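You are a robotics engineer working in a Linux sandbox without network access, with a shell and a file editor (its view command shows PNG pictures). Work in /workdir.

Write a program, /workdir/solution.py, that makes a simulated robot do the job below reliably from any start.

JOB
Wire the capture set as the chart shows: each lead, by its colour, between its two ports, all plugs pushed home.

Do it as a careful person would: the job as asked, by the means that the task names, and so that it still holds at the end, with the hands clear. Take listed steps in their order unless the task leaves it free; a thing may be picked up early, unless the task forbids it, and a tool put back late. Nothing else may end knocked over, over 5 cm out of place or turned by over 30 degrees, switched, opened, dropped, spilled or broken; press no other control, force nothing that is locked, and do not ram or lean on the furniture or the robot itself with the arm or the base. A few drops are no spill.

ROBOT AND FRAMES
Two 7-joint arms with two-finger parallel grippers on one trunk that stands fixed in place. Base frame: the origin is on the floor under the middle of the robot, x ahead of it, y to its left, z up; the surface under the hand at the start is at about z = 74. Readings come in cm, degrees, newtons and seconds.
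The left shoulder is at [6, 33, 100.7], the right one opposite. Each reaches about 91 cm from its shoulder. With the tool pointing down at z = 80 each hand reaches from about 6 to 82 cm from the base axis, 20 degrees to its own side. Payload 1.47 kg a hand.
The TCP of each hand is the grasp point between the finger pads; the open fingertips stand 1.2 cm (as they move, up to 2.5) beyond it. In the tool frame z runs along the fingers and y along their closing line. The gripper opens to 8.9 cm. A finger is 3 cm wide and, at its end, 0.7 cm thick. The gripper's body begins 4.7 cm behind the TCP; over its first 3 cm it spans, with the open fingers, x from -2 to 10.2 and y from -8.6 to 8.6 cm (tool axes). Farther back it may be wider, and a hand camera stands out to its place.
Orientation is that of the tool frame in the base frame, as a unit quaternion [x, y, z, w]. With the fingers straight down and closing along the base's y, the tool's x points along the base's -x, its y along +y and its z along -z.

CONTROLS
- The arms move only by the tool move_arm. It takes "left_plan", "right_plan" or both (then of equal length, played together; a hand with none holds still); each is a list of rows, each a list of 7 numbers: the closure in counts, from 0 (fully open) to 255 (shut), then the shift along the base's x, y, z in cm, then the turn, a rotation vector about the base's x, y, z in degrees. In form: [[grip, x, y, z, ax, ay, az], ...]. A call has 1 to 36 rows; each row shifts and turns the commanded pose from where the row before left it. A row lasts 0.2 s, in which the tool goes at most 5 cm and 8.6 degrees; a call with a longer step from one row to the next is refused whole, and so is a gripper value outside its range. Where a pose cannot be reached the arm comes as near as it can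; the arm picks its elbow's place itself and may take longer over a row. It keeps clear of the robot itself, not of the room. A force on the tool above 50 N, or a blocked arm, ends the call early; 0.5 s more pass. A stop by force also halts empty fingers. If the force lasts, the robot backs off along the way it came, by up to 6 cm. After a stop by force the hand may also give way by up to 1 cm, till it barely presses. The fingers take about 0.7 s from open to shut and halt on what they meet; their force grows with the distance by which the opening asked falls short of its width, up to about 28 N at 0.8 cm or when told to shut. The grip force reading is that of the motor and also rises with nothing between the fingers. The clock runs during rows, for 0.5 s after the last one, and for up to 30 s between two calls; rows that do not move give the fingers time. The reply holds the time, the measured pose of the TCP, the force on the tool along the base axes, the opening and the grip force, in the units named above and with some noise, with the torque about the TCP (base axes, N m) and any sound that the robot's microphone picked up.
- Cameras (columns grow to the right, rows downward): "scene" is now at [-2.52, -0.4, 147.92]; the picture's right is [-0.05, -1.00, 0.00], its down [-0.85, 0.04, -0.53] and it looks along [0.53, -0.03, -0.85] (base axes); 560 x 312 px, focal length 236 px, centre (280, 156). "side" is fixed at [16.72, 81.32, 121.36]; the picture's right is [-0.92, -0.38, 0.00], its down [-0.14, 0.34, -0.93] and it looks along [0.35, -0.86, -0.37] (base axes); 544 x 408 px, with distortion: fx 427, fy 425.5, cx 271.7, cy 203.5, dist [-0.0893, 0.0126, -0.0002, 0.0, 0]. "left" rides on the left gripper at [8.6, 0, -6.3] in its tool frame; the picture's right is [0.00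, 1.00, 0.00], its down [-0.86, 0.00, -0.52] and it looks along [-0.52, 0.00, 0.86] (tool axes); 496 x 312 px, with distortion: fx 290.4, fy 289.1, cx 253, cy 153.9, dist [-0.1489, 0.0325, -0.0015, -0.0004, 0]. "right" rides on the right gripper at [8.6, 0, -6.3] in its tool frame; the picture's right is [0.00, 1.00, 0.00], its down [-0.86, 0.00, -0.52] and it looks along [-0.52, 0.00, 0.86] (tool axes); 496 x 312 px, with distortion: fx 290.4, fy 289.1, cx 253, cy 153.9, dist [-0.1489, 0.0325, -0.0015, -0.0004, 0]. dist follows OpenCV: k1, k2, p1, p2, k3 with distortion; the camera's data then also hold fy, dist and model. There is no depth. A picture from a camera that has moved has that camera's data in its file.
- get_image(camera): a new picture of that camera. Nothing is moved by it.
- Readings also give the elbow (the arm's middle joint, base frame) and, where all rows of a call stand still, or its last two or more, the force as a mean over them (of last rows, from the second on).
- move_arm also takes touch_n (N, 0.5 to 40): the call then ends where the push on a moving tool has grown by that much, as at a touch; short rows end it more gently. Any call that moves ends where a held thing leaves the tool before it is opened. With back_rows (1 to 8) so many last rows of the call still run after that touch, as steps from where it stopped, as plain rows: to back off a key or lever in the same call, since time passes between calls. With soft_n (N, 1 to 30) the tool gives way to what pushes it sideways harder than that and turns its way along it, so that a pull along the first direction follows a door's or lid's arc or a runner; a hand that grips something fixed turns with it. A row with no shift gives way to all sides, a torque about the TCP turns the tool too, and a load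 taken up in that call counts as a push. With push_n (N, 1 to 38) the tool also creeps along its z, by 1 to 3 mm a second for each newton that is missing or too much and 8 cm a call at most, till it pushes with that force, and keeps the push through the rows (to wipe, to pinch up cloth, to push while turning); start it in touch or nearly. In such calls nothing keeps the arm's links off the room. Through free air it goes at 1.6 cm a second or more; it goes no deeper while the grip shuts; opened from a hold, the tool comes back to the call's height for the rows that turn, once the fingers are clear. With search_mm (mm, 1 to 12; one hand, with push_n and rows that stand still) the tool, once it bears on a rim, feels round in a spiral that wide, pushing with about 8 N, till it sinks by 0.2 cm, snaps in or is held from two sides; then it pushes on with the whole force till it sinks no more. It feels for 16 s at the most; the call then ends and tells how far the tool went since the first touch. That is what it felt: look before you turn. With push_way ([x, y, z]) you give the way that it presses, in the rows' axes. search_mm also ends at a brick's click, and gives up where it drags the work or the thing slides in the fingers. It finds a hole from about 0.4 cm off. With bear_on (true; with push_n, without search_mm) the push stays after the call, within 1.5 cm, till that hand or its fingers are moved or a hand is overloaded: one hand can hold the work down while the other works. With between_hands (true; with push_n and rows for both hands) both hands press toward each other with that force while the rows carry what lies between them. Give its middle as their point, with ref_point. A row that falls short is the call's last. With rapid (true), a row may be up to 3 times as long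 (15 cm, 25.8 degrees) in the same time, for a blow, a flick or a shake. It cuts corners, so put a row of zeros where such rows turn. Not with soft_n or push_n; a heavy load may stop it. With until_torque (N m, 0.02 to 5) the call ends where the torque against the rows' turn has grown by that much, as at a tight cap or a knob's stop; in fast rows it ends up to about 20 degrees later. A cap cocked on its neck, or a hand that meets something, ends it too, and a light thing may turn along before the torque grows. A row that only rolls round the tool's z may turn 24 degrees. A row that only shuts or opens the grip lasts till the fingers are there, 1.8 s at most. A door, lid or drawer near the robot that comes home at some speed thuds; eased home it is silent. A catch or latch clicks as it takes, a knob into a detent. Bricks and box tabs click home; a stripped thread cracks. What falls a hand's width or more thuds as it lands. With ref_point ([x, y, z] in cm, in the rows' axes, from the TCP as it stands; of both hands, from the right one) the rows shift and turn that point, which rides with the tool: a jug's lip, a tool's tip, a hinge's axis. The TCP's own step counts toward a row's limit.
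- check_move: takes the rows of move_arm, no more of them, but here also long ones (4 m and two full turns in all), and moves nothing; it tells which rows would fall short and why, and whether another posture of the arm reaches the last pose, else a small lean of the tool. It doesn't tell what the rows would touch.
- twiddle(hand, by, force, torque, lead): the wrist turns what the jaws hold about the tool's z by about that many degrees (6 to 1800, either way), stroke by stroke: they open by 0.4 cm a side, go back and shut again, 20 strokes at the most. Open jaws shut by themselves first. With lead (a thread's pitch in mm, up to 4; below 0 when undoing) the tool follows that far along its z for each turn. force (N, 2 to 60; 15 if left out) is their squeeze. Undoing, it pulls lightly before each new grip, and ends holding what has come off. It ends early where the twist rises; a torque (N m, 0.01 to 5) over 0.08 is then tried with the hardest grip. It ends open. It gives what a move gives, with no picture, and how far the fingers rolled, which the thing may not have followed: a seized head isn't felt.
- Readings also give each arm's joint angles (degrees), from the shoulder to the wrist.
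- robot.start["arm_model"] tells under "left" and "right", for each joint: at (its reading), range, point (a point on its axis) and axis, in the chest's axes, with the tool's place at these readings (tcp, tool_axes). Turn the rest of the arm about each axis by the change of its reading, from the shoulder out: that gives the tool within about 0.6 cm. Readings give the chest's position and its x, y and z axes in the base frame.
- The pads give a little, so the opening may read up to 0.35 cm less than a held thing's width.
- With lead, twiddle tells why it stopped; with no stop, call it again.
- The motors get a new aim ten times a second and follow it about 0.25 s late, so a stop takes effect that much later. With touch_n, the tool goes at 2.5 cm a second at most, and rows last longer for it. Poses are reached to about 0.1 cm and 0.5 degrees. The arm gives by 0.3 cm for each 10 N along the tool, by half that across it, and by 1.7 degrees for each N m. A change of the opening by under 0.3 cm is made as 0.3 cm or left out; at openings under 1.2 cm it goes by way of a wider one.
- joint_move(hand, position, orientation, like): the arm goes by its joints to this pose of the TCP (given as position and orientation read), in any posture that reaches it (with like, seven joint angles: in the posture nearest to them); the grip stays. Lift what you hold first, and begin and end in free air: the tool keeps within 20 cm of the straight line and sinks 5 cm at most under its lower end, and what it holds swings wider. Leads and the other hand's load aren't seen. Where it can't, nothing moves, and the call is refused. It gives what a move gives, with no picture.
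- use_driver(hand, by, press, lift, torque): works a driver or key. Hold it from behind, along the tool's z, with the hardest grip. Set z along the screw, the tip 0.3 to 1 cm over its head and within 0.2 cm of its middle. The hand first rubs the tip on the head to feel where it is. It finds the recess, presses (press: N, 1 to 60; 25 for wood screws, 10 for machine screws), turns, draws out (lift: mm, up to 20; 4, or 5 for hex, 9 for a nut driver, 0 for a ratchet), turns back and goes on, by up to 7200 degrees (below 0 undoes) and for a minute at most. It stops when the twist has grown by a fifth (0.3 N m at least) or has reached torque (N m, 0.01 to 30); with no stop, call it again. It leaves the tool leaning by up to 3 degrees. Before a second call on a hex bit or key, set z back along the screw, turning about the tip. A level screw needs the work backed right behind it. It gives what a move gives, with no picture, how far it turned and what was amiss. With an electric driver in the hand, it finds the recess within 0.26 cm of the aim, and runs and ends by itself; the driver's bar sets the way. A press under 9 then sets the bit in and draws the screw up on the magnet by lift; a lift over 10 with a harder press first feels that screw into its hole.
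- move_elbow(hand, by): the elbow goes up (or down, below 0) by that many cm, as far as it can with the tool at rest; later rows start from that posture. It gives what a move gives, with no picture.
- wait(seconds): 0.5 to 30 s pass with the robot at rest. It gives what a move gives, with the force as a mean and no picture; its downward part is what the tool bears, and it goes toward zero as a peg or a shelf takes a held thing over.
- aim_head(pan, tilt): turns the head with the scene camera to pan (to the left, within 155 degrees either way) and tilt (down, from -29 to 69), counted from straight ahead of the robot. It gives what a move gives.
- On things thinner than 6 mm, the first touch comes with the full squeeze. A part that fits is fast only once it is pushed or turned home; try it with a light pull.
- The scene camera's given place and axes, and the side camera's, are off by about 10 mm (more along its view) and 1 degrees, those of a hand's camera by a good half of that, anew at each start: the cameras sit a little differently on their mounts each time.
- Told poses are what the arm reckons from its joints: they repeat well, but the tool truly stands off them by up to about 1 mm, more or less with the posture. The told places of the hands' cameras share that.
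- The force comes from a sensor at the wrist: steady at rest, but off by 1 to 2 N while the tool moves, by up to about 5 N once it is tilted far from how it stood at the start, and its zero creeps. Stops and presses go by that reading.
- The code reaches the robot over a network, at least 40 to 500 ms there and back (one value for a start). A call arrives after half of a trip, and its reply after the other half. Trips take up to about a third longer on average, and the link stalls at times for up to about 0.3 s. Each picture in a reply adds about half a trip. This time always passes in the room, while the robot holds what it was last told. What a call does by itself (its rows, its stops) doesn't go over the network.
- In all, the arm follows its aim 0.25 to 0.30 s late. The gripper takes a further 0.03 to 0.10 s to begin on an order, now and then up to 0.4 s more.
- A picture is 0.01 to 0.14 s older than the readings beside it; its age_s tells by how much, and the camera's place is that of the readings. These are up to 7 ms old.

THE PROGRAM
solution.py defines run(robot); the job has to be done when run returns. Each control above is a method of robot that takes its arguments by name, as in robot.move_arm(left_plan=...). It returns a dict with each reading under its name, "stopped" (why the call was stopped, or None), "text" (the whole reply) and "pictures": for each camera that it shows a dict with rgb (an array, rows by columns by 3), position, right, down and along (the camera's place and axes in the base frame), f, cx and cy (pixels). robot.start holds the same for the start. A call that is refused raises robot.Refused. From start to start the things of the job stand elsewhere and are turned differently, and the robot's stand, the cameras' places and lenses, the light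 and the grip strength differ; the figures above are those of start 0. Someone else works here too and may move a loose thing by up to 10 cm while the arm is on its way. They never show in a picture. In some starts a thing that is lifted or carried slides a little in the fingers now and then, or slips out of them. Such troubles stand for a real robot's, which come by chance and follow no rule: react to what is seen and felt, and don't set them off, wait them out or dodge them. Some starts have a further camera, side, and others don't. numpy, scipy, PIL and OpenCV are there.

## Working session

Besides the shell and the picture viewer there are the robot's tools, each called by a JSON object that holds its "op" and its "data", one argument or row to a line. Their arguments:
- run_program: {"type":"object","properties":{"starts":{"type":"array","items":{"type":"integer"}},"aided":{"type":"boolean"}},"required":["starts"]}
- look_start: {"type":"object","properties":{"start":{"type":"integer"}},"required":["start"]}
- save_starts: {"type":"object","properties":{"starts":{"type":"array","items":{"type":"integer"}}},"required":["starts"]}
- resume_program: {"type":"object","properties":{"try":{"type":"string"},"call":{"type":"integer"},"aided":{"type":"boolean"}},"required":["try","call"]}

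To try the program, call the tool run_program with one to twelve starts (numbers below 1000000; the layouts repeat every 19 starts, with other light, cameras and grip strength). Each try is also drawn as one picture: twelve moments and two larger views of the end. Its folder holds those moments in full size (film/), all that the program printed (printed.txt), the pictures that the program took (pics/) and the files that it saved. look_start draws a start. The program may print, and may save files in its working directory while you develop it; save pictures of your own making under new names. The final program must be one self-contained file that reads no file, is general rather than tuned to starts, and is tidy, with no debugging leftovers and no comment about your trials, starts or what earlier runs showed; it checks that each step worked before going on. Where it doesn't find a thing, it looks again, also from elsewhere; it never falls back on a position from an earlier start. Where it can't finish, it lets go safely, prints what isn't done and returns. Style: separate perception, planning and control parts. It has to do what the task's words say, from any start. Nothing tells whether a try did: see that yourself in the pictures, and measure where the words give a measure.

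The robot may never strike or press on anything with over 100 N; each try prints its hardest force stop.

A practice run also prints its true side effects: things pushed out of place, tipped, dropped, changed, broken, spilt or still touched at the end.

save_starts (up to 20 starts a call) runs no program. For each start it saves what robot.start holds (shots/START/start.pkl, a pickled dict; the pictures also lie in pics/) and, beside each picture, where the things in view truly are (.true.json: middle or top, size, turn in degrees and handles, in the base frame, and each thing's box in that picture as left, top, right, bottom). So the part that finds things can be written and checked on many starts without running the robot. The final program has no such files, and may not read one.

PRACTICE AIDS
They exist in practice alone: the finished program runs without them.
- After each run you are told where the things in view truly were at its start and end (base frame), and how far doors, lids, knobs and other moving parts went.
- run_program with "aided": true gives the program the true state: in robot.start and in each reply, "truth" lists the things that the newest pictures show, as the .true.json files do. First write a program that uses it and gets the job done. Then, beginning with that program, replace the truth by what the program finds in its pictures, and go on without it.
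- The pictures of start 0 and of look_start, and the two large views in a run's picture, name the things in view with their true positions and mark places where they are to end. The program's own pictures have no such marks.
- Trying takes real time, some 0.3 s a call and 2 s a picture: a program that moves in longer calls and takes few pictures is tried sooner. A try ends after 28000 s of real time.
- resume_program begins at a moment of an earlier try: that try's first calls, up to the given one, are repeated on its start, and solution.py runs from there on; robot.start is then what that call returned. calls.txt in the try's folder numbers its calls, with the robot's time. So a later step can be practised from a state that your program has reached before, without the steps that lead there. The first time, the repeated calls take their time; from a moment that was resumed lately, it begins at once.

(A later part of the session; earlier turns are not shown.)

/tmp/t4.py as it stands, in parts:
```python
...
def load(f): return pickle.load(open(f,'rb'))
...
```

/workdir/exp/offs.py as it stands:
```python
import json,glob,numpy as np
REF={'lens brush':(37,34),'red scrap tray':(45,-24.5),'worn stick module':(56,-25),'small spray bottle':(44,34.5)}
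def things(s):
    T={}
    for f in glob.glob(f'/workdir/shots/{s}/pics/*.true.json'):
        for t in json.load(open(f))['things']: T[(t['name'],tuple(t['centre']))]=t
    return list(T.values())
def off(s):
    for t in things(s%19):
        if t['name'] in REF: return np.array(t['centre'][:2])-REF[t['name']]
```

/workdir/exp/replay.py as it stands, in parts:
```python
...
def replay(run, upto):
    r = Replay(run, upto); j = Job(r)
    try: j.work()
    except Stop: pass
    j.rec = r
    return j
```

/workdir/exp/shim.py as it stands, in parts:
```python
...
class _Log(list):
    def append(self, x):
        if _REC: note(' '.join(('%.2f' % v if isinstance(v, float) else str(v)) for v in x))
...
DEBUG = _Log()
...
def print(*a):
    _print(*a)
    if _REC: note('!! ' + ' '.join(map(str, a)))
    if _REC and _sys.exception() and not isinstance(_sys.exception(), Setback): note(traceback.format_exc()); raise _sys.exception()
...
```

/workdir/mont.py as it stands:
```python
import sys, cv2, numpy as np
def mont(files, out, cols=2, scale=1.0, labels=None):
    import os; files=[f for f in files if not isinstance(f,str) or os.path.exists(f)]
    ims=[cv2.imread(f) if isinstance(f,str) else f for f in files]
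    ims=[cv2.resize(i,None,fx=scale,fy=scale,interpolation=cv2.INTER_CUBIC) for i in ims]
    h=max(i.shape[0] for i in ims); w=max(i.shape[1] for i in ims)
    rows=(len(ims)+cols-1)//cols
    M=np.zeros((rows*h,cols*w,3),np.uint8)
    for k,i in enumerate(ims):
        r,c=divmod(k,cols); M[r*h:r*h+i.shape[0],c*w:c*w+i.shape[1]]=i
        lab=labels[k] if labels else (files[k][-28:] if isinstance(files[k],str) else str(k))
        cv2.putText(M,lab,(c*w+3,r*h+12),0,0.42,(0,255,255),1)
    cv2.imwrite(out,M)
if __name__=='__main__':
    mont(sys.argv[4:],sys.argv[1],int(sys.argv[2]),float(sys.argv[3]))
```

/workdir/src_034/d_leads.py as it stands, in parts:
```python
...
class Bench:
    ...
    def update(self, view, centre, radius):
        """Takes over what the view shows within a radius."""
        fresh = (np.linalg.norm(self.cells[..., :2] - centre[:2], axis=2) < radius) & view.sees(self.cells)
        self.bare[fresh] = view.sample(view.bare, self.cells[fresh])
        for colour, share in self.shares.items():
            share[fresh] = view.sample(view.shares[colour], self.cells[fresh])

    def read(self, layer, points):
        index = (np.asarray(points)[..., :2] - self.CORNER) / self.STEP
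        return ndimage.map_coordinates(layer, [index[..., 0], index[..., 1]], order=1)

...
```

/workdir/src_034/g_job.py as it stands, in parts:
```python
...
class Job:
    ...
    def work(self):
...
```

```bash
cd /workdir; cat src/g_job.py
```

```text
# ======================================================================================
# Control: looking
# ======================================================================================

HOVER = 8.0


class Scene:
    """What is known of the bench, and the looks that find it out."""

    def __init__(self, robot):
        self.bench = Bench(NOMINAL_TABLE)
        self.hands = Hands(robot, self.bench)
        self.face = None
        self.row = []
        self.felt_offsets, self.correction = [np.zeros(3)], np.zeros(3)
        self.ports = {}
        self.leads = {}
        self.crossings = {}

    @property
    def unwired(self):
        return [colour for colour, ports in self.ports.items() if not all(port.filled for port in ports)]

    @property
    def clutter(self):
        return self.bench.clutter(self.leads.values()) & (self.bench.cells[..., 0] > self.face - 30)

    def look_down(self, x, y, height=42.0):
        """Maps the bench from above a point."""
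        place = np.array([x, y, self.bench.height + height])
        arm = self.hands.go(camera_pose(place, 0, 3), camera_pose(place, 180, -3))
        self.bench.update(arm.view(past_the_fingers(*arm.pictures_open_and_shut())), place, 0.85 * height)

    def feel_bench(self):
        """Takes the bench's height from a touch at a bare spot."""
        room = self.bench.distance_to(self.bench.bare < 0.5)
        spots = placed(patch((-22, -14), (-12, 12), 1), [self.face, 0, self.bench.height], 0)
        spot = spots[self.bench.read(room, spots).argmax()]
        arm = self.hands.go(*((spot + UP * (FINGERTIP + 3), tool_rotation(yaw)) for yaw in (0, 180)), gap=1.5)
        arm.grip(0)
        if not arm.feel_to((spot + UP * (FINGERTIP - 3), arm.rotation)):
            raise Setback("the bench was not felt")
        self.bench.set_height(arm.position[2] - FINGERTIP)

    def look_ahead(self, back, y, height, pitch):
        pose = np.array([self.face - back, y, self.bench.height + height]), tool_rotation(0, pitch)
        return self.hands.go(pose, gap=FULLY_OPEN)

    def learn_wiring(self, middle):
        """Reads the chart and finds the ports that it speaks of, looking about a y."""
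        for back, aside in ((13, 2), (10, 0), (14, 8), (12, -5), (18, 2)):
            chart = read_chart(self.look_ahead(back, middle + aside, 31, 58).picture())
            if chart:
                break
        else:
            raise Setback("the chart could not be read")
        for back, stands in ((8, (26, 14, 2, -10, -22)), (9, (-36, -26, -16, -6, 4, 14, 24, 34))):
            views = [self.look_ahead(back, middle + aside, 15, 32).view() for aside in stands]
            face = find_face(views, self.bench.height, self.face + np.arange(-3, 2, 0.25))
            row = find_ports(views, face, self.bench.height, 2 * len(chart))
            if row and all(row[k].is_round == KINDS[colour].round_port for colour in chart for k in chart[colour]):
                self.face, self.row, self.bench.front = face, row, face - BENCH_DEPTH
                self.ports = {colour: [row[k] for k in chart[colour]] for colour in chart}
                return
        raise Setback("the ports were not found")

    def get_bearings(self):
        """Finds the bench, the chart and the ports."""
        for arm in self.hands.arms:
            self.hands.park(arm)
        self.look_down(40, 0, 46)
        self.face = self.bench.back_edge()
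        leads = filter(None, (find_lead(self.bench, colour) for colour in KINDS))
        middle = np.mean([plug.centre[1] for lead in leads for plug in lead.plugs] or [0])
        self.feel_bench()
        self.learn_wiring(middle)
        self.look_down(self.face - 19, self.row[-1].place[1] - 12)
        self.look_down(self.face - 19, self.row[0].place[1] - 8)

    def correct_ports(self, offset):
        """Takes in by how much a port was felt to be off its place, and shifts all ports to suit, as far
        as that is more than a plug's play."""
        self.felt_offsets.append(self.correction + offset)
        typical = np.median(self.felt_offsets, axis=0)
        shift = typical - np.clip(typical, -0.06, 0.06) - self.correction
        self.correction = self.correction + shift
        DEBUG.append(('felt', offset, self.correction))
        for port in self.row:
            port.place, port.leeway = port.place + shift, port.leeway + shift[0]

    def survey(self, y):
        """Finds every lead that is not wired yet, looking first above a y, then from elsewhere."""
        middle = np.mean([port.place[1] for port in self.row]) - 5
        first = np.clip(y, middle - 22, middle + 8)
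        for back, y, height in ((19, first, 42), (19, middle - 22, 42), (19, middle + 14, 42), (15, first, 32),
                                (27, first, 40), (24, middle, 36), (14, middle + 14, 32), (14, middle - 10, 32)):
            with contextlib.suppress(Setback):
                self.look_down(self.face - back, y, height)
            found = {colour: find_lead(self.bench, colour) for colour in self.unwired}
            self.leads = {colour: lead for colour, lead in found.items() if lead}
            if len(self.leads) == len(found):
                break
        for colour in found.keys() - self.leads.keys():
            loose = not any(port.filled for port in self.ports[colour])
            if loose and (lead := find_lead(self.bench, colour, heaped=True)):
                self.leads[colour] = lead
        for colour, lead in self.leads.items():
            for port in self.ports[colour]:
                if min(np.linalg.norm((plug.centre - port.place)[:2]) for plug in lead.plugs) > 4:
                    port.set_filled(False)

    def look_at_crossing(self, first, second):
        """The colours of the upper and the lower of two leads that meet; both ways round if they are woven."""
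        points = meeting_points(first, second)
        place = (points.min(0) + points.max(0)) / 2 + UP * 25
        view = self.hands.go(camera_pose(place, 0, 0), camera_pose(place, 180, 0), gap=FULLY_OPEN).view()
        return {(upper.colour, lower.colour) for upper, lower in ((first, second), (second, first))
                if lies_under(view, lower, upper)}

    def covers(self):
        """The colours of the upper and the lower lead wherever two loose ones cross."""
        for pair in itertools.combinations(sorted(self.leads), 2):
            first, second = (self.leads[colour] for colour in pair)
            if not len(meeting_points(first, second)):
                self.crossings.pop(pair, None)
            elif pair not in self.crossings:
                with contextlib.suppress(Setback):
                    self.crossings[pair] = self.look_at_crossing(first, second)
                    DEBUG.append(('cross', pair, self.crossings[pair]))
        return set().union(*self.crossings.values())

    def forget(self, lead):
        """Drops what is known of how a lead lies."""
        self.bench.forget(lead)
        self.crossings = {pair: order for pair, order in self.crossings.items() if lead.colour not in pair}


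# ======================================================================================
# Control: moving a lead
# ======================================================================================


def take_cable(arm, pinch):
    """Feels down to the bench on both sides of a cable and shuts the fingers on it."""
    arm.descend(pinch.pose(2.5))
    arm.feel_to(pinch.pose(-0.5))
    DEBUG.append(('down', arm.position - pinch.pose(0)[0]))
    arm.shift(UP * 0.08)
    arm.grip(0)
    DEBUG.append(('gap', arm.gap))
    if not 0.1 < arm.gap < 0.5:
        raise Setback("the fingers did not get the cable alone")


def move_lead(scene, lead, move, way):
    """Looks at a lead's cable from near by, takes it, and brings the lead to lie as the move has it."""
    arm = way.arm
    for _ in range(3):
        seen_from = way.pinch
        scene.hands.bring(arm, seen_from.pose(HOVER), way.posture, FULLY_OPEN)
        view = arm.view()
        scene.bench.update(view, seen_from.point, 5.5)
        lead = followed(view, lead, seen_from.point)
        if not lead:
            raise Setback("the lead is not where it was seen")
        scene.leads[lead.colour] = lead
        way = choose_way(scene.bench, scene.clutter, lead, move, [arm], favoured=seen_from)
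        if not way:
            raise Setback("the fingers find no room at the cable")
        if way.pinch.is_near(seen_from):
            break
    else:
        raise Setback("there is no steady place to take the cable")
    DEBUG.append(('pinch', arm.side, way.pinch.point, way.pinch.yaw, way.pinch.gap, way.pinch.off_middle, float(way.pinch.cost)))
    scene.hands.bring(arm, way.pinch.pose(HOVER), way.posture, way.pinch.gap)
    take_cable(arm, way.pinch)
    scene.forget(lead)
    peel, over, lay = way.course
    with arm.holding(move.way_back(lead, way.pinch)):
        arm.glide(*peel, step=2, within=4)
        arm.glide(*over, step=2, rest=4, within=4)
    arm.glide(*lay[:-1], step=1.5, within=2)
    arm.feel_to(lay[-1], step=0.4, force=6)
    arm.grip(2.2)
    arm.shift(UP * 3, step=1.5)


# ======================================================================================
# Control: plugging in
# ======================================================================================

OVERTRAVEL = 0.6
INSERTION_TILTS = (0.5, -3, 4, -6.5, 7.5)


def take_plug(arm, plug, pose):
    """Comes down on a plug and shuts the fingers on it. Returns by how much the grasp is higher than
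    meant, as it is where a finger comes to rest on a cable."""
    arm.descend(raised(pose, 2))
    if arm.feel_to(pose, step=0.25, force=4):
        arm.shift(UP * 0.06)
    high = arm.position[2] - pose[0][2]
    if high > 0.5:
        raise Setback("the fingers met something beside the plug")
    arm.grip(0)
    DEBUG.append(('gap', arm.gap, high))
    if abs(arm.gap - plug.kind.width) > 0.22:
        raise Setback("the fingers did not get the plug squarely")
    return high


def release_plug(arm, plug, home):
    """Lets go of a plug in its port and goes to where the camera sees it well."""
    arm.grip(plug.kind.width + 0.8)
    arm.glide(raised((arm.position, home[1]), 3, back=0.5), raised(home, HOVER, back=1), step=1.5, rest=1)


def hover_over_port(scene, colour, port):
    return scene.hands.go(raised(home_grasp(colour, port), HOVER, back=1), gap=KINDS[colour].width + 0.8)


def unplug(scene, colour, port):
    """Draws a plug out of its port and puts it down on the bench."""
    plug, home = seated_plug(colour, port), home_grasp(colour, port)
    spot = plug_grasp(free_spot(scene.bench, colour, port))
    arm = hover_over_port(scene, colour, port)
    out = standing_out(arm.view(), colour, port)
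    if out is not None:
        take_plug(arm, plug, raised(home, 0, back=out))
        arm.glide(raised(home, 0, back=3), step=0.5)
        arm.glide(raised(home, 2, back=5), raised(spot, 3), step=2)
        arm.feel_to(spot)
        arm.grip(plug.kind.width + 0.8)
        arm.shift(UP * 3, step=1.5)
    port.set_filled(False)


def see_home(scene, arm, colour, port, pushed):
    """Looks at a port from above and pushes its plug on until it is home; tells whether it had to.
    Right after a push, a plug is home if it has snapped in and is seen close to the port's face."""
    plug, home = seated_plug(colour, port), home_grasp(colour, port)
    for pushes in range(4):
        out = standing_out(arm.view(), colour, port)
        if out is None:
            port.set_filled(False)
            raise Setback(f"the {colour} plug is not in its port")
        if (pushed or pushes) and (port.snapped and out < 0.35 or pushes > 1 and out < 0.2):
            port.leeway = max(out + 0.1, 0.2)
        if out < port.leeway:
            return pushes > 0
        if pushes < 3:
            take_plug(arm, plug, raised(home, 0, back=out))
            arm.prepare_push()
            arm.push(home[0][0] + OVERTRAVEL)
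            port.snapped |= arm.heard_snap
            release_plug(arm, plug, home)
    unplug(scene, colour, port)
    raise Setback(f"the {colour} plug does not go home")


def insert(arm, kind, port, home):
    """Pushes the plug that is held before a port into it until it snaps in, and returns by how much that
    was off the place aimed at. A plug that is held up at the rim feels round for the hole; one that jams
    inside is drawn back and tried again with its tip raised or lowered."""
    for tilt in INSERTION_TILTS:
        pose = tilted(home, port.place, tilt)
        arm.feel_to(raised(pose, 0, back=kind.tip + 0.4), step=0.3, force=6)
        farthest, rim = pose[0][0] + OVERTRAVEL, pose[0][0] - kind.tip + 0.1
        DEBUG.append(('tilt', tilt, pose[0]))
        arm.prepare_push()
        arm.push(farthest, rim)
        if not arm.heard_snap and arm.position[0] < rim + 0.15:
            arm.feel_for_hole()
            arm.push(farthest)
        if arm.heard_snap:
            return arm.position - pose[0]
        arm.shift([-kind.tip - 1, 0, 0], step=0.5)
    raise Setback("the plug does not go into its port")


def approach_plug(scene, colour, plug, home):
    """Brings the hand that can take a plug home over it, looking at it from the side on the way;
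    returns the arm and the plug as it truly lies."""
    pose = plug_grasp(plug)
    between = [(pose[0] + (home[0] - pose[0]) * share + UP * 6, tool_rotation(wrap(plug.yaw) * (1 - share), PLUG_PITCH))
               for share in (0.33, 0.67)]
    from_clutter = scene.bench.distance_to(scene.clutter)
    looks = {aside: raised((pose[0] + aside * heading(plug.yaw + 90), pose[1]), HOVER + 2)
             for aside in (13, -13, 9, -9, 0)}
    room = {aside: scene.bench.read(from_clutter, look[0][None])[0] for aside, look in looks.items()}
    for aside in sorted(looks, key=lambda aside: -abs(aside) - 0.1 * room[aside]):
        ways = scene.hands.ways([[looks[aside], pose, *between, home]]) if room[aside] > 6.5 or not aside else []
        if ways:
            break
    else:
        raise Setback(f"no hand reaches both the {colour} plug and its port")
    arm, _, posture = ways[0]
    scene.hands.bring(arm, looks[aside], posture, plug.kind.width + PLUG_PLAY)
    from_the_side = arm.view()
    arm.glide(raised(pose, HOVER), rest=1)
    from_above = arm.view()
    fitted, amiss = fit_plug(from_above, colour, plug)
    pitch = find_pitch([from_above, from_the_side], colour, fitted) if aside else 0.0
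    DEBUG.append(('stereo', aside, pitch))
    if pitch:
        fitted, amiss = fit_plug(from_above, colour, replace(fitted, pitch=pitch).resting_on(scene.bench.height))
    DEBUG.append(('fit', arm.side, fitted.centre, fitted.yaw, amiss, fitted.centre - plug.centre))
    if amiss > 0.3:
        raise Setback(f"the {colour} plug is not where it was seen")
    return arm, fitted


def plug_in(scene, lead, plug, port):
    """Takes a loose plug to its port and pushes it home. The plug is drawn back before it is lifted, as
    its tip may lie under a cable."""
    home = home_grasp(lead.colour, port)
    arm, plug = approach_plug(scene, lead.colour, plug, home)
    held_home = raised(home, take_plug(arm, plug, plug_grasp(plug)))
    scene.forget(lead)
    drawn_back = arm.position - heading(plug.yaw) * (plug.kind.tip + 0.9), arm.rotation
    with arm.holding([raised(arm.pose, 7), raised(arm.pose, 2)]):
        arm.glide(raised(drawn_back, 0.5), step=0.8, rest=1, within=3)
        arm.glide(raised(drawn_back, 7), raised(held_home, 5, back=plug.kind.tip + 2.9), step=2)
        arm.glide(raised(held_home, 0, back=plug.kind.tip + 1.4), step=1.5)
        scene.correct_ports(insert(arm, plug.kind, port, held_home))
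    port.set_filled(True, snapped=True)
    release_plug(arm, plug, home_grasp(lead.colour, port))
    see_home(scene, arm, lead.colour, port, pushed=True)


def inspect(scene):
    """Looks at every port; tells whether all plugs were found home without another push."""
    colours = {port: colour for colour, ports in scene.ports.items() for port in ports}
    return not any([see_home(scene, hover_over_port(scene, colours[port], port), colours[port], port, pushed=False)
                    for port in scene.row])


# ======================================================================================
# Control: the job
# ======================================================================================

MOST_STEPS = 70
MOST_SETBACKS_IN_A_ROW = 12


class Job:
    """Looks, plans one step, does it, and looks again, until every plug is home."""

    def __init__(self, robot):
        self.scene = Scene(robot)
        self.moves, self.failures = collections.Counter(), collections.Counter()
        self.last_moves = {}
        self.deed, self.changed_y = (None, "look"), 0.0
        self.done = False

    def surcharges(self):
        """What makes deeds dearer: that they have failed, or that a lead has been moved often."""
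        dearer = collections.Counter({deed: count ** 2 for deed, count in self.failures.items()})
        dearer.update({(colour, "move"): 0.5 * (count - 1) for colour, count in self.moves.items()})
        return dearer

    def plan(self):
        """The lead to go on with, where it is to go and, for a move, the way to make it: the first step
        of the cheapest order that the arms can carry out. A lead's last move is not repeated, as it would
        end the same way."""
        scene = self.scene
        bench, clutter, arms = scene.bench, scene.clutter, scene.hands.arms
        order = Order(bench, scene.leads, scene.ports, scene.row, clutter, scene.covers(), self.surcharges())
        for colour, move in self.last_moves.items():
            order.bar((colour, HERE), move, within=1)
        while True:
            run = order.best()
            ways = {(lie, move): choose_way(bench, clutter, order.shape(lie), move, arms, scene.leads if k else ())
                    for k, (lie, move) in enumerate(run) if move != WIRED and not isinstance(lie[1], Site)}
            if all(ways.values()):
                return order.shape(run[0][0]), run[0][1], ways.get(run[0])
            for step in ways:
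                if not ways[step]:
                    DEBUG.append(('barred', _show((step[0][0], step[1]))))
                    order.bar(*step, within=5)

    def wire(self, lead, plug, port):
        self.deed, self.changed_y = (lead.colour, "wire"), lead.middle[1]
        self.last_moves.pop(lead.colour, None)
        plug_in(self.scene, lead, plug, port)

    def move(self, lead, move, way):
        self.deed, self.changed_y = (lead.colour, type(move)), lead.middle[1]
        try:
            move_lead(self.scene, lead, move, way)
        except Setback:
            self.scene.bench.shun(way.pinch.point)
            raise
        self.changed_y = move.outcome(lead).area[:, 1].mean()
        self.moves[lead.colour] += 1
        self.last_moves[lead.colour] = move
        for deed in ("wire", Site, Tug):
            del self.failures[lead.colour, deed]

    def finish(self, colour, filled, empty):
        """Wires the second plug of a lead; where that can't be done, takes the first one out again."""
        lead = self.scene.leads.get(colour)
        if lead and self.failures[colour, "wire"] < 3:
            self.wire(lead, max(lead.plugs, key=lambda plug: np.linalg.norm(plug.centre - filled.place)), empty)
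        else:
            self.deed, self.changed_y = (colour, "unplug"), filled.place[1]
            unplug(self.scene, colour, filled)

    def work_on_leads(self):
        """Finishes a lead that is half wired, or else does the first step of the cheapest order."""
        scene = self.scene
        scene.survey(self.changed_y)
        for colour in scene.unwired:
            empty, other = sorted(scene.ports[colour], key=lambda port: port.filled)
            if other.filled:
                self.finish(colour, other, empty)
                return
        if not scene.leads:
            raise Setback("no loose lead is to be seen")
        lead, move, way = self.plan()
        if move == WIRED:
            self.wire(lead, *first_move(lead, scene.ports[lead.colour])[1:])
        else:
            self.move(lead, move, way)

    def step(self):
        self.deed = None, "look"
        if not self.scene.ports:
            self.scene.get_bearings()
            self.changed_y = np.mean([port.place[1] for port in self.scene.row])
        elif self.scene.unwired:
            self.work_on_leads()
        else:
            self.done = inspect(self.scene)
        del self.failures[self.deed]
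        self.scene.bench.shunned[:] = False

    def work(self):
        setbacks = 0
        for _ in range(MOST_STEPS):
            try:
                self.step()
                setbacks = 0
            except Exception as trouble:  # a refused call or a senseless picture is a setback like any other
                print(f"Setback: {trouble}.")
                setbacks += 1
                self.failures[self.deed] += 1
                self.scene.crossings.clear()
                self.scene.hands.let_go()
            if self.done or setbacks >= MOST_SETBACKS_IN_A_ROW:
                return

    def leave(self):
        """Takes both hands clear and tells how the job stands."""
        for arm in self.scene.hands.arms:
            with contextlib.suppress(Setback):
                self.scene.hands.park(arm)
        unwired = self.scene.unwired if self.scene.ports else list(KINDS)
        if self.done:
            print("Done: all plugs were seen home in their ports.")
        elif unwired:
            print(f"Not done: these leads are not wired: {', '.join(unwired)}.")
        else:
            print("Not done: not every plug was seen to be home.")


def run(robot):
    job = Job(robot)
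    job.work()
    job.leave()
```

```bash
cd /workdir; sed -n 280,315p src/e_plan.py; cat exp/shim.py; cat exp/resume.py; cat exp/snap.py; cat /tmp/ed.py; cat /tmp/m.py; cat exp/brief.sh; cat /tmp/el.py
```

```text
            peel, over, _ = course = self.course(lead, pinch, swing, aside)
            hanging = np.array([at + turn.apply(patch((-HANG_HALF_WIDTH, HANG_HALF_WIDTH), (0, 0), 1))
                                for at, turn in peel + over])
            room = bench.read(from_clutter, np.linspace(hanging[:-1], hanging[1:], 6)).min()
            if not aside or peel[-1][0][0] > max(bench.front + 4.5, NEAREST_X + 2.5):
                yield abs(swing) / 300 + 0.08 * abs(aside) + max(3 - room, 0), course

    def course(self, lead, pinch, swing=0.0, aside=0.0):
        """The tool's poses for peeling a lead off the bench, taking it over, and laying it down plugs first."""
        start = pinch.pose(0)[0]
        to_plugs = (np.mean([plug.centre for plug in lead.plugs], axis=0) - pinch.point) * [1, 1, 0]
        top = HANG + pinch.off_middle + 5 + max(CABLE_LENGTH - 1 - len(lead.cable) * CABLE_STEP, 0)
        rise = [to_plugs, aside * heading(bearing(to_plugs) + 90), UP * top]
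        peel = [(start + np.dot(shares, rise), tool_rotation(pinch.yaw))
                for shares in ((0.15, 0.6, 0.37), (0.5, 1, 0.76), (0.6, 1, 1))]
        up_the_leg = 0.75 * max(pinch.off_middle - 1.5, 0)
        end = self.point + heading(self.yaw) * up_the_leg + UP * (FINGERTIP - CABLE_RADIUS)
        ahead = heading(self.yaw) * (LAID_REACH + 0.3 - up_the_leg)
        hang = end + ahead - heading(self.yaw) + UP * top
        over = [(peel[-1][0] + (hang - peel[-1][0]) * share, tool_rotation(pinch.yaw + swing * share))
                for share in (0.25, 0.5, 0.75, 1)]
        lay = [(end + ahead * (1 - np.cos(angle)) + UP * ((LAID_REACH + 1.3) * np.sin(angle) + 0.4), over[-1][1])
               for angle in np.radians([88, 75, 60, 45, 30, 15, 0])]
        return peel, over, lay

    @staticmethod
    def way_back(lead, pinch):
        """The tool's poses for laying a lifted lead down again where it was."""
        to_plugs = np.mean([plug.centre for plug in lead.plugs], axis=0) - pinch.point
        _, over, lay = Site(pinch.point, bearing(to_plugs)).course(lead, pinch)
        return over[-1:] + lay[:-1]


@dataclass(eq=False)
class Tug:
    """A short drag over the bench, for a lead whose middle can't be got at: a turn about a pivot, and a shift."""


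# ---------------------------------------------------------------- development shim
import sys as _sys, pickle, traceback, time as _time
np.set_printoptions(precision=2, suppress=True, linewidth=200)
MOST_STEPS = 40
MOST_SETBACKS_IN_A_ROW = 6
class _Log(list):
    def append(self, x):
        if _REC: note(' '.join(('%.2f' % v if isinstance(v, float) else str(v)) for v in x))
_REC = None
DEBUG = _Log()
def _show(l):
    c, a = l
    return c[0].upper() if a == WIRED else (c[0] + '@%d,%d,%d' % (*a.point[:2].round(), a.yaw) if isinstance(a, Site) else c[0] + '~%d,%d' % (a.turn, a.shift[0]))
def note(text):
    _REC.notes.append('%4d %6.1f %s' % (len(_REC.calls), _REC.clock, text)); open('notes.txt', 'a').write(_REC.notes[-1] + '\n')
class Recorder:
    def __init__(s, robot):
        s.robot = robot; s.start = robot.start; s.Refused = robot.Refused; s.calls = []; s.notes = []; s.clock = 0; s.truth = None; s.npic = 0
    def __getattr__(s, name):
        def call(**kw):
            try: r = getattr(s.robot, name)(**kw)
            except s.Refused as e:
                s.calls.append((name, kw, str(e))); note('REFUSED %s %s' % (name, e)); raise
            s.calls.append((name, kw, r)); s.clock = r.get('clock', s.clock)
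            if r.get('stopped') and not ({'touch_n', 'push_n'} & set(kw)): note('STOP %s' % r['stopped'])
            if r.get('heard') and 'push_n' not in kw: note('HEARD %s' % r['heard'])
            if name == 'get_image':
                s.truth = r.get('truth'); cv2.imwrite('p%04d.jpg' % len(s.calls), r['pictures'][kw['camera']]['rgb'][..., ::-1])
            return r
        return call
def _truth(colour):
    return [(np.round(np.array(t['centre']) - heading(t['yaw'] + 90) * KINDS[colour].tip / 2, 2).tolist(), wrap(t['yaw'] + 90), t['tilt']) for t in _REC.truth or [] if t['name'] == colour + ' plug']
def _wrap(cls, name, before=None, after=None):
    f = getattr(cls, name)
    def g(self, *a, **k):
        if before: before(self, *a)
        r = f(self, *a, **k)
        if after: after(self, r, *a)
        return r
    setattr(cls, name, g)
def _wrapf(name, before=None, after=None):
    f = globals()[name]
    def g(*a, **k):
        if before: before(*a)
        r = f(*a, **k)
        if after: after(r, *a)
        return r
    globals()[name] = g
_wrap(Scene, 'get_bearings', after=lambda j, r: note('face %.2f table %.2f z %.2f y %s' % (j.face, j.bench.height, j.row[0].place[2], np.array([p.place[1] for p in j.row]))))
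_wrapf('move_lead', before=lambda j, l, m, w: note('== MOVE %s' % _show((l.colour, m))))
_wrapf('unplug', before=lambda j, c, p: note('== UNPLUG %s %.1f' % (c, p.place[1])))
_wrapf('plug_in', before=lambda j, l, p, port: note('== PLUG %s %s %s -> %.1f' % (l.colour, p.centre[:2], p.yaw, port.place[1])))
_wrapf('inspect', before=lambda j: note('== INSPECT'))
_wrapf('standing_out', after=lambda r, v, c, p: note('truth %s' % _truth(c)) if _REC.truth else None)
_wrap(Scene, 'survey', after=lambda j, r, *a: note('survey ' + ' '.join('%s:%s' % (c[0], [np.r_[p.centre[:2], p.yaw].round().astype(int).tolist() for p in l.plugs]) for c, l in j.leads.items())))
_print = print
def print(*a):
    _print(*a)
    if _REC: note('!! ' + ' '.join(map(str, a)))
    if _REC and _sys.exception() and not isinstance(_sys.exception(), Setback): note(traceback.format_exc()); raise _sys.exception()
_run = run
def run(robot):
    global _REC
    _REC = Recorder(robot)
    try: _run(_REC)
    except Exception:
        note(traceback.format_exc()); _print(traceback.format_exc()[-600:])
    finally:
        pickle.dump((robot.start, _REC.calls), open('record.pkl', 'wb')); _print('end', _REC.clock, len(_REC.calls))
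class _U(pickle.Unpickler):
    def find_class(s, m, n): return globals()[n] if m == 'old' else super().find_class(m, n)
def _run(robot):
    job = _U(open('/workdir/exp/state.pkl', 'rb')).load()
    for a in job.scene.hands.arms: a.robot = robot
    job.work(); job.leave()
# usage: snap.py SRC RUN CALL -> /workdir/exp/state.pkl : the Job at the last step boundary at or before CALL
import sys,types,glob,pickle,copy
sys.path[:0]=['/workdir/exp','/workdir']
src,run,upto=sys.argv[1],sys.argv[2],int(sys.argv[3])
old=types.ModuleType('old'); sys.modules['old']=old; O=old.__dict__
for _f in sorted(glob.glob(f'/workdir/{src}/[a-y]_*.py')): exec(compile(open(_f).read(),_f,'exec'),O)
O.update(DEBUG=[],_show=lambda l:'',load=lambda f:pickle.load(open(f,'rb'))); exec(open('/workdir/exp/replay.py').read(),O)
R=O['Replay'](run,upto); j=O['Job'](R); step=O['Job'].step; last=[None]
def st(self):
    for a in self.scene.hands.arms: a.robot=None
    last[0]=(R.k,pickle.dumps(self))
    for a in self.scene.hands.arms: a.robot=R
    step(self)
O['Job'].step=st
try: j.work()
except O['Stop']: pass
open('/workdir/exp/state.pkl','wb').write(last[0][1]); print('resume at call',last[0][0])
def sub(f,a,b):
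    s=open('/workdir/src/'+f).read(); assert s.count(a)==1,(f,a[:50],s.count(a)); open('/workdir/src/'+f,'w').write(s.replace(a,b))
def between(f,a,b,new):
    s=open('/workdir/src/'+f).read(); i=s.index(a); j=s.index(b,i) if b else len(s); open('/workdir/src/'+f,'w').write(s[:i]+new+s[j:])
import sys,glob,cv2; sys.path.insert(0,'/workdir')
from mont import mont
import pickle,numpy as np
# usage: run:call ... (picture at or before the call; survey pairs are merged)
ims=[];labs=[]
for a in sys.argv[2:]:
    r,n=a.split(':'); n=int(n)
    if '_' not in r: r=sorted(glob.glob(f'/workdir/runs/*_start{r}'))[-1].split('/')[-1]
    fs=[f for f in sorted(glob.glob(f'/workdir/runs/{r}/p[0-9]*.jpg')) if int(f[-8:-4])<=n]
    im=cv2.imread(fs[-1])
    if len(fs)>1 and int(fs[-1][-8:-4])-int(fs[-2][-8:-4])==2:
        b=cv2.imread(fs[-2])
        if np.median(np.abs(im.astype(int)-b))<5: im=np.where((cv2.blur(im.max(2),(3,3))>cv2.blur(b.max(2),(3,3)))[...,None],im,b)
    ims.append(np.ascontiguousarray(im[::-1,::-1])); labs.append(r+':'+fs[-1][-8:-4])
mont(ims,'/workdir/v/a.png',int(sys.argv[1]),1.0,labs)
#!/bin/sh
# brief notes of a run: $1 run, $2 first call, $3 last call
awk -v a=${2:-0} -v b=${3:-99999} '$1>=a && $1<=b' /workdir/runs/$1/notes.txt | grep -E "==|!!|STOP|REFUSED|search|Trace|Error|cross|HEARD" | grep -v "HEARD snap" | cut -c1-4,12-150
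exec(open('/workdir/exp/env.py').read())
np.set_printoptions(precision=1,suppress=True,linewidth=200)
run=sys.argv[1]; st,calls=load(f'/workdir/runs/{run}/record.pkl')
for a,b in zip(sys.argv[2::2],sys.argv[3::2]):
  print()
  for n in range(int(a),int(b)+1):
    name,k,r=calls[n-1]
    if name not in('move_arm','joint_move') or isinstance(r,str): continue
    s=k.get('hand') or ('left' if 'left_plan' in k else 'right')
    R=Rotation.from_quat(r[s+'_orientation']); yaw=bearing(-R.apply([1,0,0]))
    print(n,name[0],s[0],len(k.get(s+'_plan',[])),np.array(r[s+'_position']),round(yaw),'elb',np.array(r[s+'_elbow']),np.array(r[s+'_joint angles']).round().astype(int),np.array(r[s+'_contact_force']).round(),(r['stopped'] or '')[:40])
```

```bash
cd /workdir; cat /tmp/x2a.py; ls exp; ls runs | tail -30; cat /tmp/g7.py
```

```text
class _U(pickle.Unpickler):
    def find_class(s, m, n): return globals()[n] if m == 'old' else super().find_class(m, n)
def relay(job, lead, pinch, site, slant):
    sc = job.scene
    course = site.course(lead, pinch, wrap(site.yaw - pinch.yaw - slant)); peel, over, lay = course
    arm, _, posture = sc.hands.ways([[pinch.pose(HOVER), pinch.pose(0), peel[-1], *over, *lay[::3]]])[0]
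    sc.hands.bring(arm, pinch.pose(HOVER), posture, 2.2); arm.picture()
    arm.descend(pinch.pose(2.5)); arm.feel_to(pinch.pose(-0.5)); arm.shift(UP*0.08); arm.grip(0); note('gap %.2f' % arm.gap); arm.picture()
    sc.forget(lead)
    arm.glide(*peel, step=2, within=4); arm.glide(*over, step=2, rest=4, within=4); arm.picture(); _REC.get_image(camera='scene')
    arm.glide(*lay[:-1], step=1.5, within=2); arm.feel_to(lay[-1], step=0.4, force=6); arm.grip(2.2); arm.shift(UP*3, step=1.5)
def _run(robot):
    job = _U(open('/workdir/exp/state.pkl', 'rb')).load(); sc = job.scene
    for a in sc.hands.arms: a.robot = robot
    sc.survey(job.changed_y); lead = sc.leads['orange']
    pinch = Pinch(np.array([31.2, -23.4, sc.bench.height + CABLE_LEVEL]), YAW, 2.2, None, 2.0, 0)
    relay(job, lead, pinch, Site(np.array([22, 14, sc.bench.height + CABLE_RADIUS]), 0.0), SLANT)
    job.changed_y = 14
    global MOST_STEPS; MOST_STEPS = 3
    job.work(); job.leave()
def _run(robot):
    job = _U(open('/workdir/exp/state.pkl', 'rb')).load(); sc = job.scene
    for a in sc.hands.arms: a.robot = robot
    sc.survey(-40); lead = sc.leads['blue']
    site = Site(np.array([22, 10, sc.bench.height + CABLE_RADIUS]), 0.0)
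    way = choose_way(sc.bench, sc.clutter, lead, site, sc.hands.arms)
    slant = wrap(lead.inward - way.pinch.yaw); note('slant %d' % slant)
    relay(job, lead, way.pinch, site, -slant)
    job.changed_y = 10
    global MOST_STEPS; MOST_STEPS = 2
    job.work(); job.leave()
arm0.py
arm1.py
base.py
brief.sh
cal.pkl
cal.py
calls.py
charts.pkl
cross.pkl
e1.py
env.py
geo.py
layouts.pkl
lib.py
lint.py
mounts.pkl
mounts1.0.pkl
mounts1.6.pkl
mounts2.2.pkl
moves_027_start55.pkl
moves_027_start57.pkl
moves_027_start58.pkl
moves_027_start59.pkl
moves_027_start61.pkl
moves_027_start62.pkl
moves_027_start65.pkl
moves_027_start67.pkl
moves_027_start68.pkl
moves_027_start69.pkl
moves_027_start70.pkl
moves_032_start1043.pkl
moves_032_start1053.pkl
moves_032_start1055.pkl
moves_032_start1063.pkl
moves_032_start1065.pkl
moves_032_start1067.pkl
moves_034_start2014.pkl
moves_034_start2016.pkl
moves_034_start2018.pkl
moves_034_start2019.pkl
moves_034_start2020.pkl
moves_034_start2021.pkl
moves_034_start2022.pkl
moves_034_start2024.pkl
moves_034_start2026.pkl
offs.py
p1.py
picks.py
proto.py
pushes.py
replay.py
resume.py
scenes.py
shim.py
snap.py
state.pkl
state.py
state_014_start14.pkl
state_014_start2.pkl
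state_014_start7.pkl
state_014_start8.pkl
state_2022_357.pkl
surveys.py
027_start69
027_start70
027_start75
032_start1001
032_start1007
032_start1009
032_start1011
032_start1012
032_start1019
032_start1043
032_start1053
032_start1055
032_start1063
032_start1065
032_start1067
033_start1055
034_start2014
034_start2016
034_start2018
034_start2019
034_start2020
034_start2021
034_start2022
034_start2024
034_start2026
034_start2027
034_start2028
034_start2032
035_start2022
036_start2022
exec(open('/workdir/exp/env.py').read())
import re
np.set_printoptions(precision=2,suppress=True,linewidth=200)
num=lambda s:[float(x) for x in re.findall(r'-?\d+\.?\d*',s)]
out=[]
for d in sorted(glob.glob('/workdir/runs/03[24]_*')):
    if '027_start57' in d: continue
    st,calls=load(d+'/record.pkl'); L=open(d+'/notes.txt').read().splitlines(); cal={}; colour=None
    for i,l in enumerate(L):
        w=l.split()
        if len(w)<4 or not w[0].isdigit(): continue
        k=int(w[0])
        if w[2]=='mount':
            side=w[3]; v=num(l.split(side)[1]); err=np.array(v[:6]); 
            if len(v)>6: err[2]=v[6]
            pics=[c[2]['pictures'][side] for c in calls[:k] if c[0]=='get_image' and side in c[2]['pictures']][-2:]
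            r=[c[2] for c in calls[:k] if c[0]=='move_arm'][-1]; pos=np.array(r[side+'_position'])
            cal[side]=err,bench_colour(past_the_fingers(*pics),pos-UP*34)
        if w[2:4]==['==','PLUG']: colour=w[4]
        if w[2]=='fit':
            side=w[3]; v=num(l.split(side)[1]); p=Plug(KINDS[colour],np.array(v[:3]),v[3])
            view=View(calls[k-1][2]['pictures'][side],*cal[side])
            oth=np.max([view.shares[c] for c in KINDS if c!=colour],axis=0)>0.5
            K=p.kind; S=lambda pts: view.sample(oth*1.,p.points(pts)).sum()*0.01
            top=S(patch((-1.5,1.5),(-K.width/2+.1,K.width/2-.1),.1)+UP*K.height/2)
            boot=S(patch((-3.5,-1.5),(-.15,.15),.1))
            sides=[S(patch((-2.2,1.0),sorted((s*K.width/2,s*(K.width/2+.6))),.1)-UP*0.3) for s in (1,-1)]
            under=[S(patch((-2.2,1.0),sorted((s*(K.width/2+.6),s*(K.width/2+1.3))),.1)-UP*0.3) for s in (1,-1)]
            nxt=[x[12:60] for x in L[i+1:i+4] if 'gap' in x or '!!' in x or 'STOP' in x]
            out.append((top,boot,sides,under,d.split('/')[-1],k,colour,nxt))
print(len(out))
for o in sorted(out,key=lambda o:-o[0]-.3*sum(o[2])):
    if o[0]+o[1]+sum(o[2])>0.05: print('top %.2f boot %.2f'%o[:2],np.array(o[2]),np.array(o[3]),*o[4:])
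pickle.dump(out,open('/tmp/g7.pkl','wb'))
```

```bash
cd /workdir; cat exp/env.py exp/replay.py exp/state.py; sh exp/brief.sh 034_start2022; sh exp/brief.sh 035_start2022; sh exp/brief.sh 036_start2022
```

```text
import sys,glob,pickle,os,time; sys.path[:0]=['/workdir/exp','/workdir']
from mont import mont
from offs import off
def load(f): return pickle.load(open(f,'rb'))
for _f in sorted(glob.glob('/workdir/src/[a-y]_*.py')): exec(compile(open(_f).read(),_f,'exec'))
S9=[2,3,4,5,6,7,8,10,11,12,14,17]
def told_mount(s,h):
    st=load(f'/workdir/shots/{s}/start.pkl'); o,a=told_place(st['pictures'][h]); R=Rotation.from_quat(st[h+'_orientation'])
    return R.inv().apply(o-st[h+'_position']),R.inv().apply(a)
DEBUG=[]
COL={'orange':(0,110,255),'yellow':(0,255,255),'green':(0,255,0),'blue':(255,120,0)}
def draw(bench,leads=(),box=(14,58,-42,40),o=(0,0),k=6,extra=()):
    y,x=np.meshgrid(np.arange(box[3],box[2],-1/k)+o[1],np.arange(box[1],box[0],-1/k)+o[0]); G=np.dstack([x,y])
    im=sum(bench.read(bench.shares[c],G)[...,None]*COL[c] for c in COL)*.8+bench.read(bench.clutter([l for l in leads if l])*1.,G)[...,None]*60
    im=np.clip(im,0,255).astype(np.uint8)
    P=lambda p:np.round(np.c_[(box[3]+o[1]-np.atleast_2d(p)[:,1])*k,(box[1]+o[0]-np.atleast_2d(p)[:,0])*k]).astype(np.int32)
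    for l in leads:
        if l is None: continue
        cv2.polylines(im,[P(l.cable)],False,(255,255,255),1); cv2.circle(im,tuple(P(l.cable[len(l.cable)//2])[0].tolist()),3,(255,0,255),-1)
        for p in l.plugs: cv2.arrowedLine(im,tuple(P(p.tail)[0].tolist()),tuple(P(p.centre+3*heading(p.yaw))[0].tolist()),(255,255,255),1)
    for pts,c in extra: cv2.polylines(im,[P(pts)],True,c,1)
    return im
PY=np.array([28.45,23.6,17.5,13.3,9.1,4.9,-4.3,-14.5]); CH={'orange':[0,2],'blue':[1,3],'yellow':[4,6],'green':[5,7]}
def _show(l):
    c, a = l
    return c[0].upper() if a == WIRED else (c[0] + '@%d,%d,%d' % (*a.point[:2].round(), a.yaw) if isinstance(a, Site) else c[0] + '~%d,%d' % (a.turn, a.shift[0]))
class Stop(BaseException): pass
class Replay:
    class Refused(Exception): pass
    def __init__(s, run, upto):
        s.start, s.calls = load(f'/workdir/runs/{run}/record.pkl'); s.k = 0; s.upto = upto
    def __getattr__(s, name):
        def call(**kw):
            if s.k >= min(s.upto, len(s.calls)): raise Stop
            n, k, r = s.calls[s.k]
            if n != name: print('diverged at', s.k + 1, n, name); raise Stop
            s.k += 1
            if isinstance(r, str): raise s.Refused(r)
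            return r
        return call
def replay(run, upto):
    r = Replay(run, upto); j = Job(r)
    try: j.work()
    except Stop: pass
    j.rec = r
    return j
# usage: state.py run:call ...   (replays with the run's own solution.py)
import sys,pickle,os
def load(f): return pickle.load(open(f,'rb'))
for _arg in sys.argv[1:]:
    _r,_n=_arg.split(':'); exec(open(f'/workdir/runs/{_r}/solution.py').read().split('# ---------------------------------------------------------------- development shim')[0])
    DEBUG=[]; exec(open('/workdir/exp/replay.py').read())
    j=replay(_r,int(_n)); s=j.scene
    pickle.dump(dict(m=[(a.mount_error,a.bench_chroma) for a in s.hands.arms],face=s.face,h=s.bench.height,row=[(p.place,p.is_round) for p in s.row]),open(f'/workdir/runs/{_r}/state.pkl','wb')); print(j.rec.k,[a.mount_error is not None for a in s.hands.arms])
  55 cross ('green', 'orange') {('orange', 'green')}
  59 cross ('green', 'yellow') {('yellow', 'green')}
  59 == MOVE b@27,-48,90
  83 == MOVE o@30,-24,-90
 107 cross ('blue', 'orange') set()
 107 == MOVE y@22,-14,0
 135 == MOVE g@22,8,0
 157 == PLUG yellow [38.2 -8.2] 18 -> -0.9
 187 == PLUG yellow [ 40.  -16.6] -48 -> -14.3
 217 == PLUG green [39.  12.6] 18 -> -5.1
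 249 == PLUG green [35.6 14.3] 66 -> -24.5
 268 search [ 47.24 -24.44  79.45] [-5.5  -1.1   2.65] [0.5, 0.02, 0.03] ): it sank and bears again, or is held from two sides; the com
 282 == MOVE b@22,10,0
 302 == PLUG blue [39.1  6.2] 12 -> 3.3
 332 == PLUG blue [40.4 14.6] 30 -> 13.6
 363 == PLUG orange [ 31.8 -38.3] -90 -> 18.4
 372 !! Setback: the fingers did not get the plug squarely.
 380 == MOVE o~-16,-4
 402 == MOVE o~-16,-4
 427 == MOVE o~-16,-4
 452 == MOVE o~-16,-4
 477 == PLUG orange [ 31.6 -39.5] -72 -> 18.4
 486 !! Setback: the fingers did not get the plug squarely.
 494 == PLUG orange [ 31.6 -39.5] -72 -> 18.4
 503 !! Setback: the fingers did not get the plug squarely.
 511 == PLUG orange [ 31.6 -39.5] -78 -> 18.4
 520 !! Setback: the fingers did not get the plug squarely.
 528 == PLUG orange [ 31.6 -39.5] -78 -> 18.4
 537 !! Setback: the fingers did not get the plug squarely.
 545 == MOVE o~-16,0
 550 !! Setback: the fingers find no room at the cable.
 557 == PLUG orange [ 31.6 -39.5] -78 -> 18.4
 566 !! Setback: the fingers did not get the plug squarely.
 570 !! Not done: these leads are not wired: orange.
  29 == PLUG orange [33.   8.4] 0 -> 18.4
  60 == PLUG orange [29.4  6.5] -90 -> 7.5
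  85 == INSPECT
 121 !! Done: all plugs were seen home in their ports.
  29 == PLUG blue [39.3 15. ] 0 -> 13.6
  60 == PLUG blue [39.9  3.5] -36 -> 3.3
  86 !! Not done: these leads are not wired: orange.
```

```bash
cd /workdir; grep -n "survey" runs/034_start2022/notes.txt | cut -c1-220 | head -20; python3 /tmp/m.py 2 034_start2022:345 034_start2022:362 034_start2022:400 036_start2022:30
```

```text
3:  51   85.3 survey o:[[46, -6, -36], [43, -10, -36]] b:[[37, -15, -24], [35, -19, -24]] y:[[43, 13, 12], [43, 17, 12]] g:[[40, 6, -18], [39, 1, -12]]
11:  83  158.0 survey o:[[43, -10, -36], [46, -6, -36]] b:[[29, -31, 102], [20, -32, 96]] y:[[43, 13, 12], [43, 17, 12]] g:[[39, 6, -12], [39, 1, -12]]
17: 104  210.9 survey o:[[24, -42, -108], [31, -38, -96]] b:[[20, -32, 96], [29, -31, 102]] y:[[43, 13, 12], [43, 17, 12]] g:[[37, -4, -36], [40, 6, -18]]
25: 135  291.2 survey o:[[24, -42, -108], [32, -38, -84]] b:[[20, -32, 96], [29, -31, 102]] y:[[39, -17, 18], [38, -8, 18]] g:[[37, -3, -54], [42, 6, 0]]
31: 157  353.3 survey o:[[24, -42, -108], [32, -38, -84]] b:[[20, -32, 96], [30, -32, 96]] y:[[38, -8, 18], [39, -17, 12]] g:[[39, 13, 18], [37, 15, 24]]
52: 187  418.7 survey o:[[32, -38, -90], [24, -42, -108]] b:[[30, -32, 102], [20, -32, 96]] y:[[40, -17, -48], [50, 0, 6]] g:[[39, 13, 18], [37, 15, 24]]
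68: 217  470.1 survey o:[[32, -38, -84], [24, -42, -108]] b:[[20, -32, 96], [29, -32, 102]] g:[[39, 13, 18], [37, 15, 24]]
92: 249  532.8 survey o:[[32, -38, -84], [24, -42, -108]] b:[[20, -32, 96], [29, -32, 102]] g:[[50, -6, 0], [36, 14, 66]]
111: 282  594.2 survey o:[[24, -42, -108], [32, -38, -90]] b:[[20, -32, 96], [30, -31, 102]]
121: 302  645.6 survey o:[[24, -42, -108], [32, -38, -90]] b:[[39, 6, 12], [40, 14, 0]]
142: 332  699.6 survey o:[[24, -42, -108], [32, -38, -90]] b:[[50, 3, 0], [40, 15, 30]]
159: 363  754.5 survey o:[[24, -42, -108], [32, -38, -90]]
170: 380  786.1 survey o:[[24, -42, -108], [32, -38, -90]]
176: 402  828.1 survey o:[[23, -43, -108], [32, -38, -84]]
182: 427  874.5 survey o:[[22, -43, -108], [32, -39, -84]]
188: 452  922.0 survey o:[[21, -44, -108], [32, -39, -78]]
196: 477  968.4 survey o:[[21, -44, -108], [32, -40, -72]]
209: 494  999.5 survey o:[[21, -44, -108], [32, -40, -72]]
222: 511 1031.1 survey o:[[32, -39, -78], [21, -44, -108]]
235: 528 1062.3 survey o:[[32, -39, -78], [21, -44, -108]]
```

View /workdir/v/a.png

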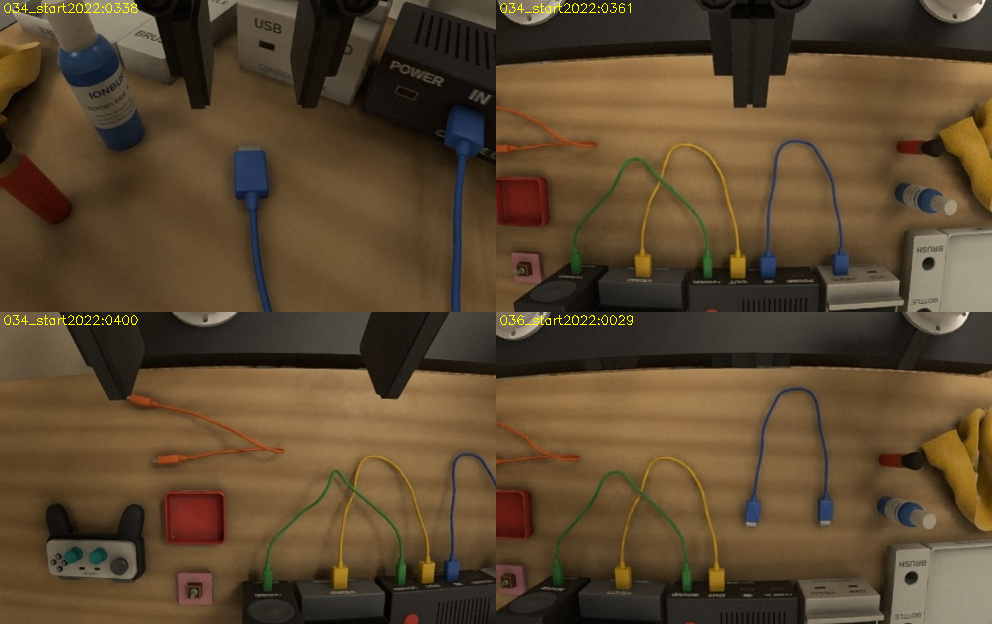

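```bash
cd /workdir; cat > /tmp/f1.py <<'E'
# replay a run with its own sources, collect every surveyed lead
import sys,types,glob,pickle,copy
sys.path[:0]=['/workdir/exp','/workdir']
src,run=sys.argv[1],sys.argv[2]
old=types.ModuleType('old'); sys.modules['old']=old; O=old.__dict__
for _f in sorted(glob.glob(f'/workdir/{src}/[a-y]_*.py')): exec(compile(open(_f).read(),_f,'exec'),O)
O.update(DEBUG=[],_show=lambda l:'',load=lambda f:pickle.load(open(f,'rb'))); exec(open('/workdir/exp/replay.py').read(),O)
R=O['Replay'](run,10**6); j=O['Job'](R); sv=O['Scene'].survey; out=[]
def s2(self,y):
    sv(self,y); out.append((R.k,{c:(l.cable,[(p.centre,p.yaw) for p in l.plugs]) for c,l in self.leads.items()}))
O['Scene'].survey=s2
try: j.work()
except O['Stop']: pass
pickle.dump(out,open(f'/workdir/exp/leads_{run}.pkl','wb')); print(run,R.k,len(out))
E
(time python3 /tmp/f1.py src_034 034_start2022) 2>&1 | tail -12; ls exp/moves_034* | head -2; cat exp/surveys.py | head -30
```

```text
Setback: the fingers did not get the plug squarely.
Setback: the fingers did not get the plug squarely.
Setback: the fingers did not get the plug squarely.
Setback: the fingers did not get the plug squarely.
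Setback: the fingers did not get the plug squarely.
Setback: the fingers find no room at the cable.
Setback: the fingers did not get the plug squarely.
034_start2022 570 22

real	1m33.731s
user	1m35.947s
sys	0m0.606s
exp/moves_034_start2014.pkl
exp/moves_034_start2016.pkl
import sys,re,glob,os; sys.path.insert(0,'/workdir')
from mont import mont
import cv2
run,a,b=sys.argv[1],int(sys.argv[2]),int(sys.argv[3])
ims=[];lab=[]
L=open(f'/workdir/runs/{run}/notes.txt').read().splitlines()
for i,l in enumerate(L):
    w=l.split()
    if len(w)>2 and w[2]=='survey' and a<=int(w[0])<=b:
        n=int(w[0]); P=[cv2.imread(f'/workdir/runs/{run}/p{k:04d}.jpg') for k in (n,n-2) if os.path.exists(f'/workdir/runs/{run}/p{k:04d}.jpg')]
        im=P[0] if len(P)<2 else cv2.max(*P)
        nx=next((x.split('== ')[1] for x in L[i:] if '== ' in x),'')
        ims.append(im); lab.append(f'{n} {nx[:34]}')
mont(ims,'/workdir/v/a.png',4,labels=lab)
```

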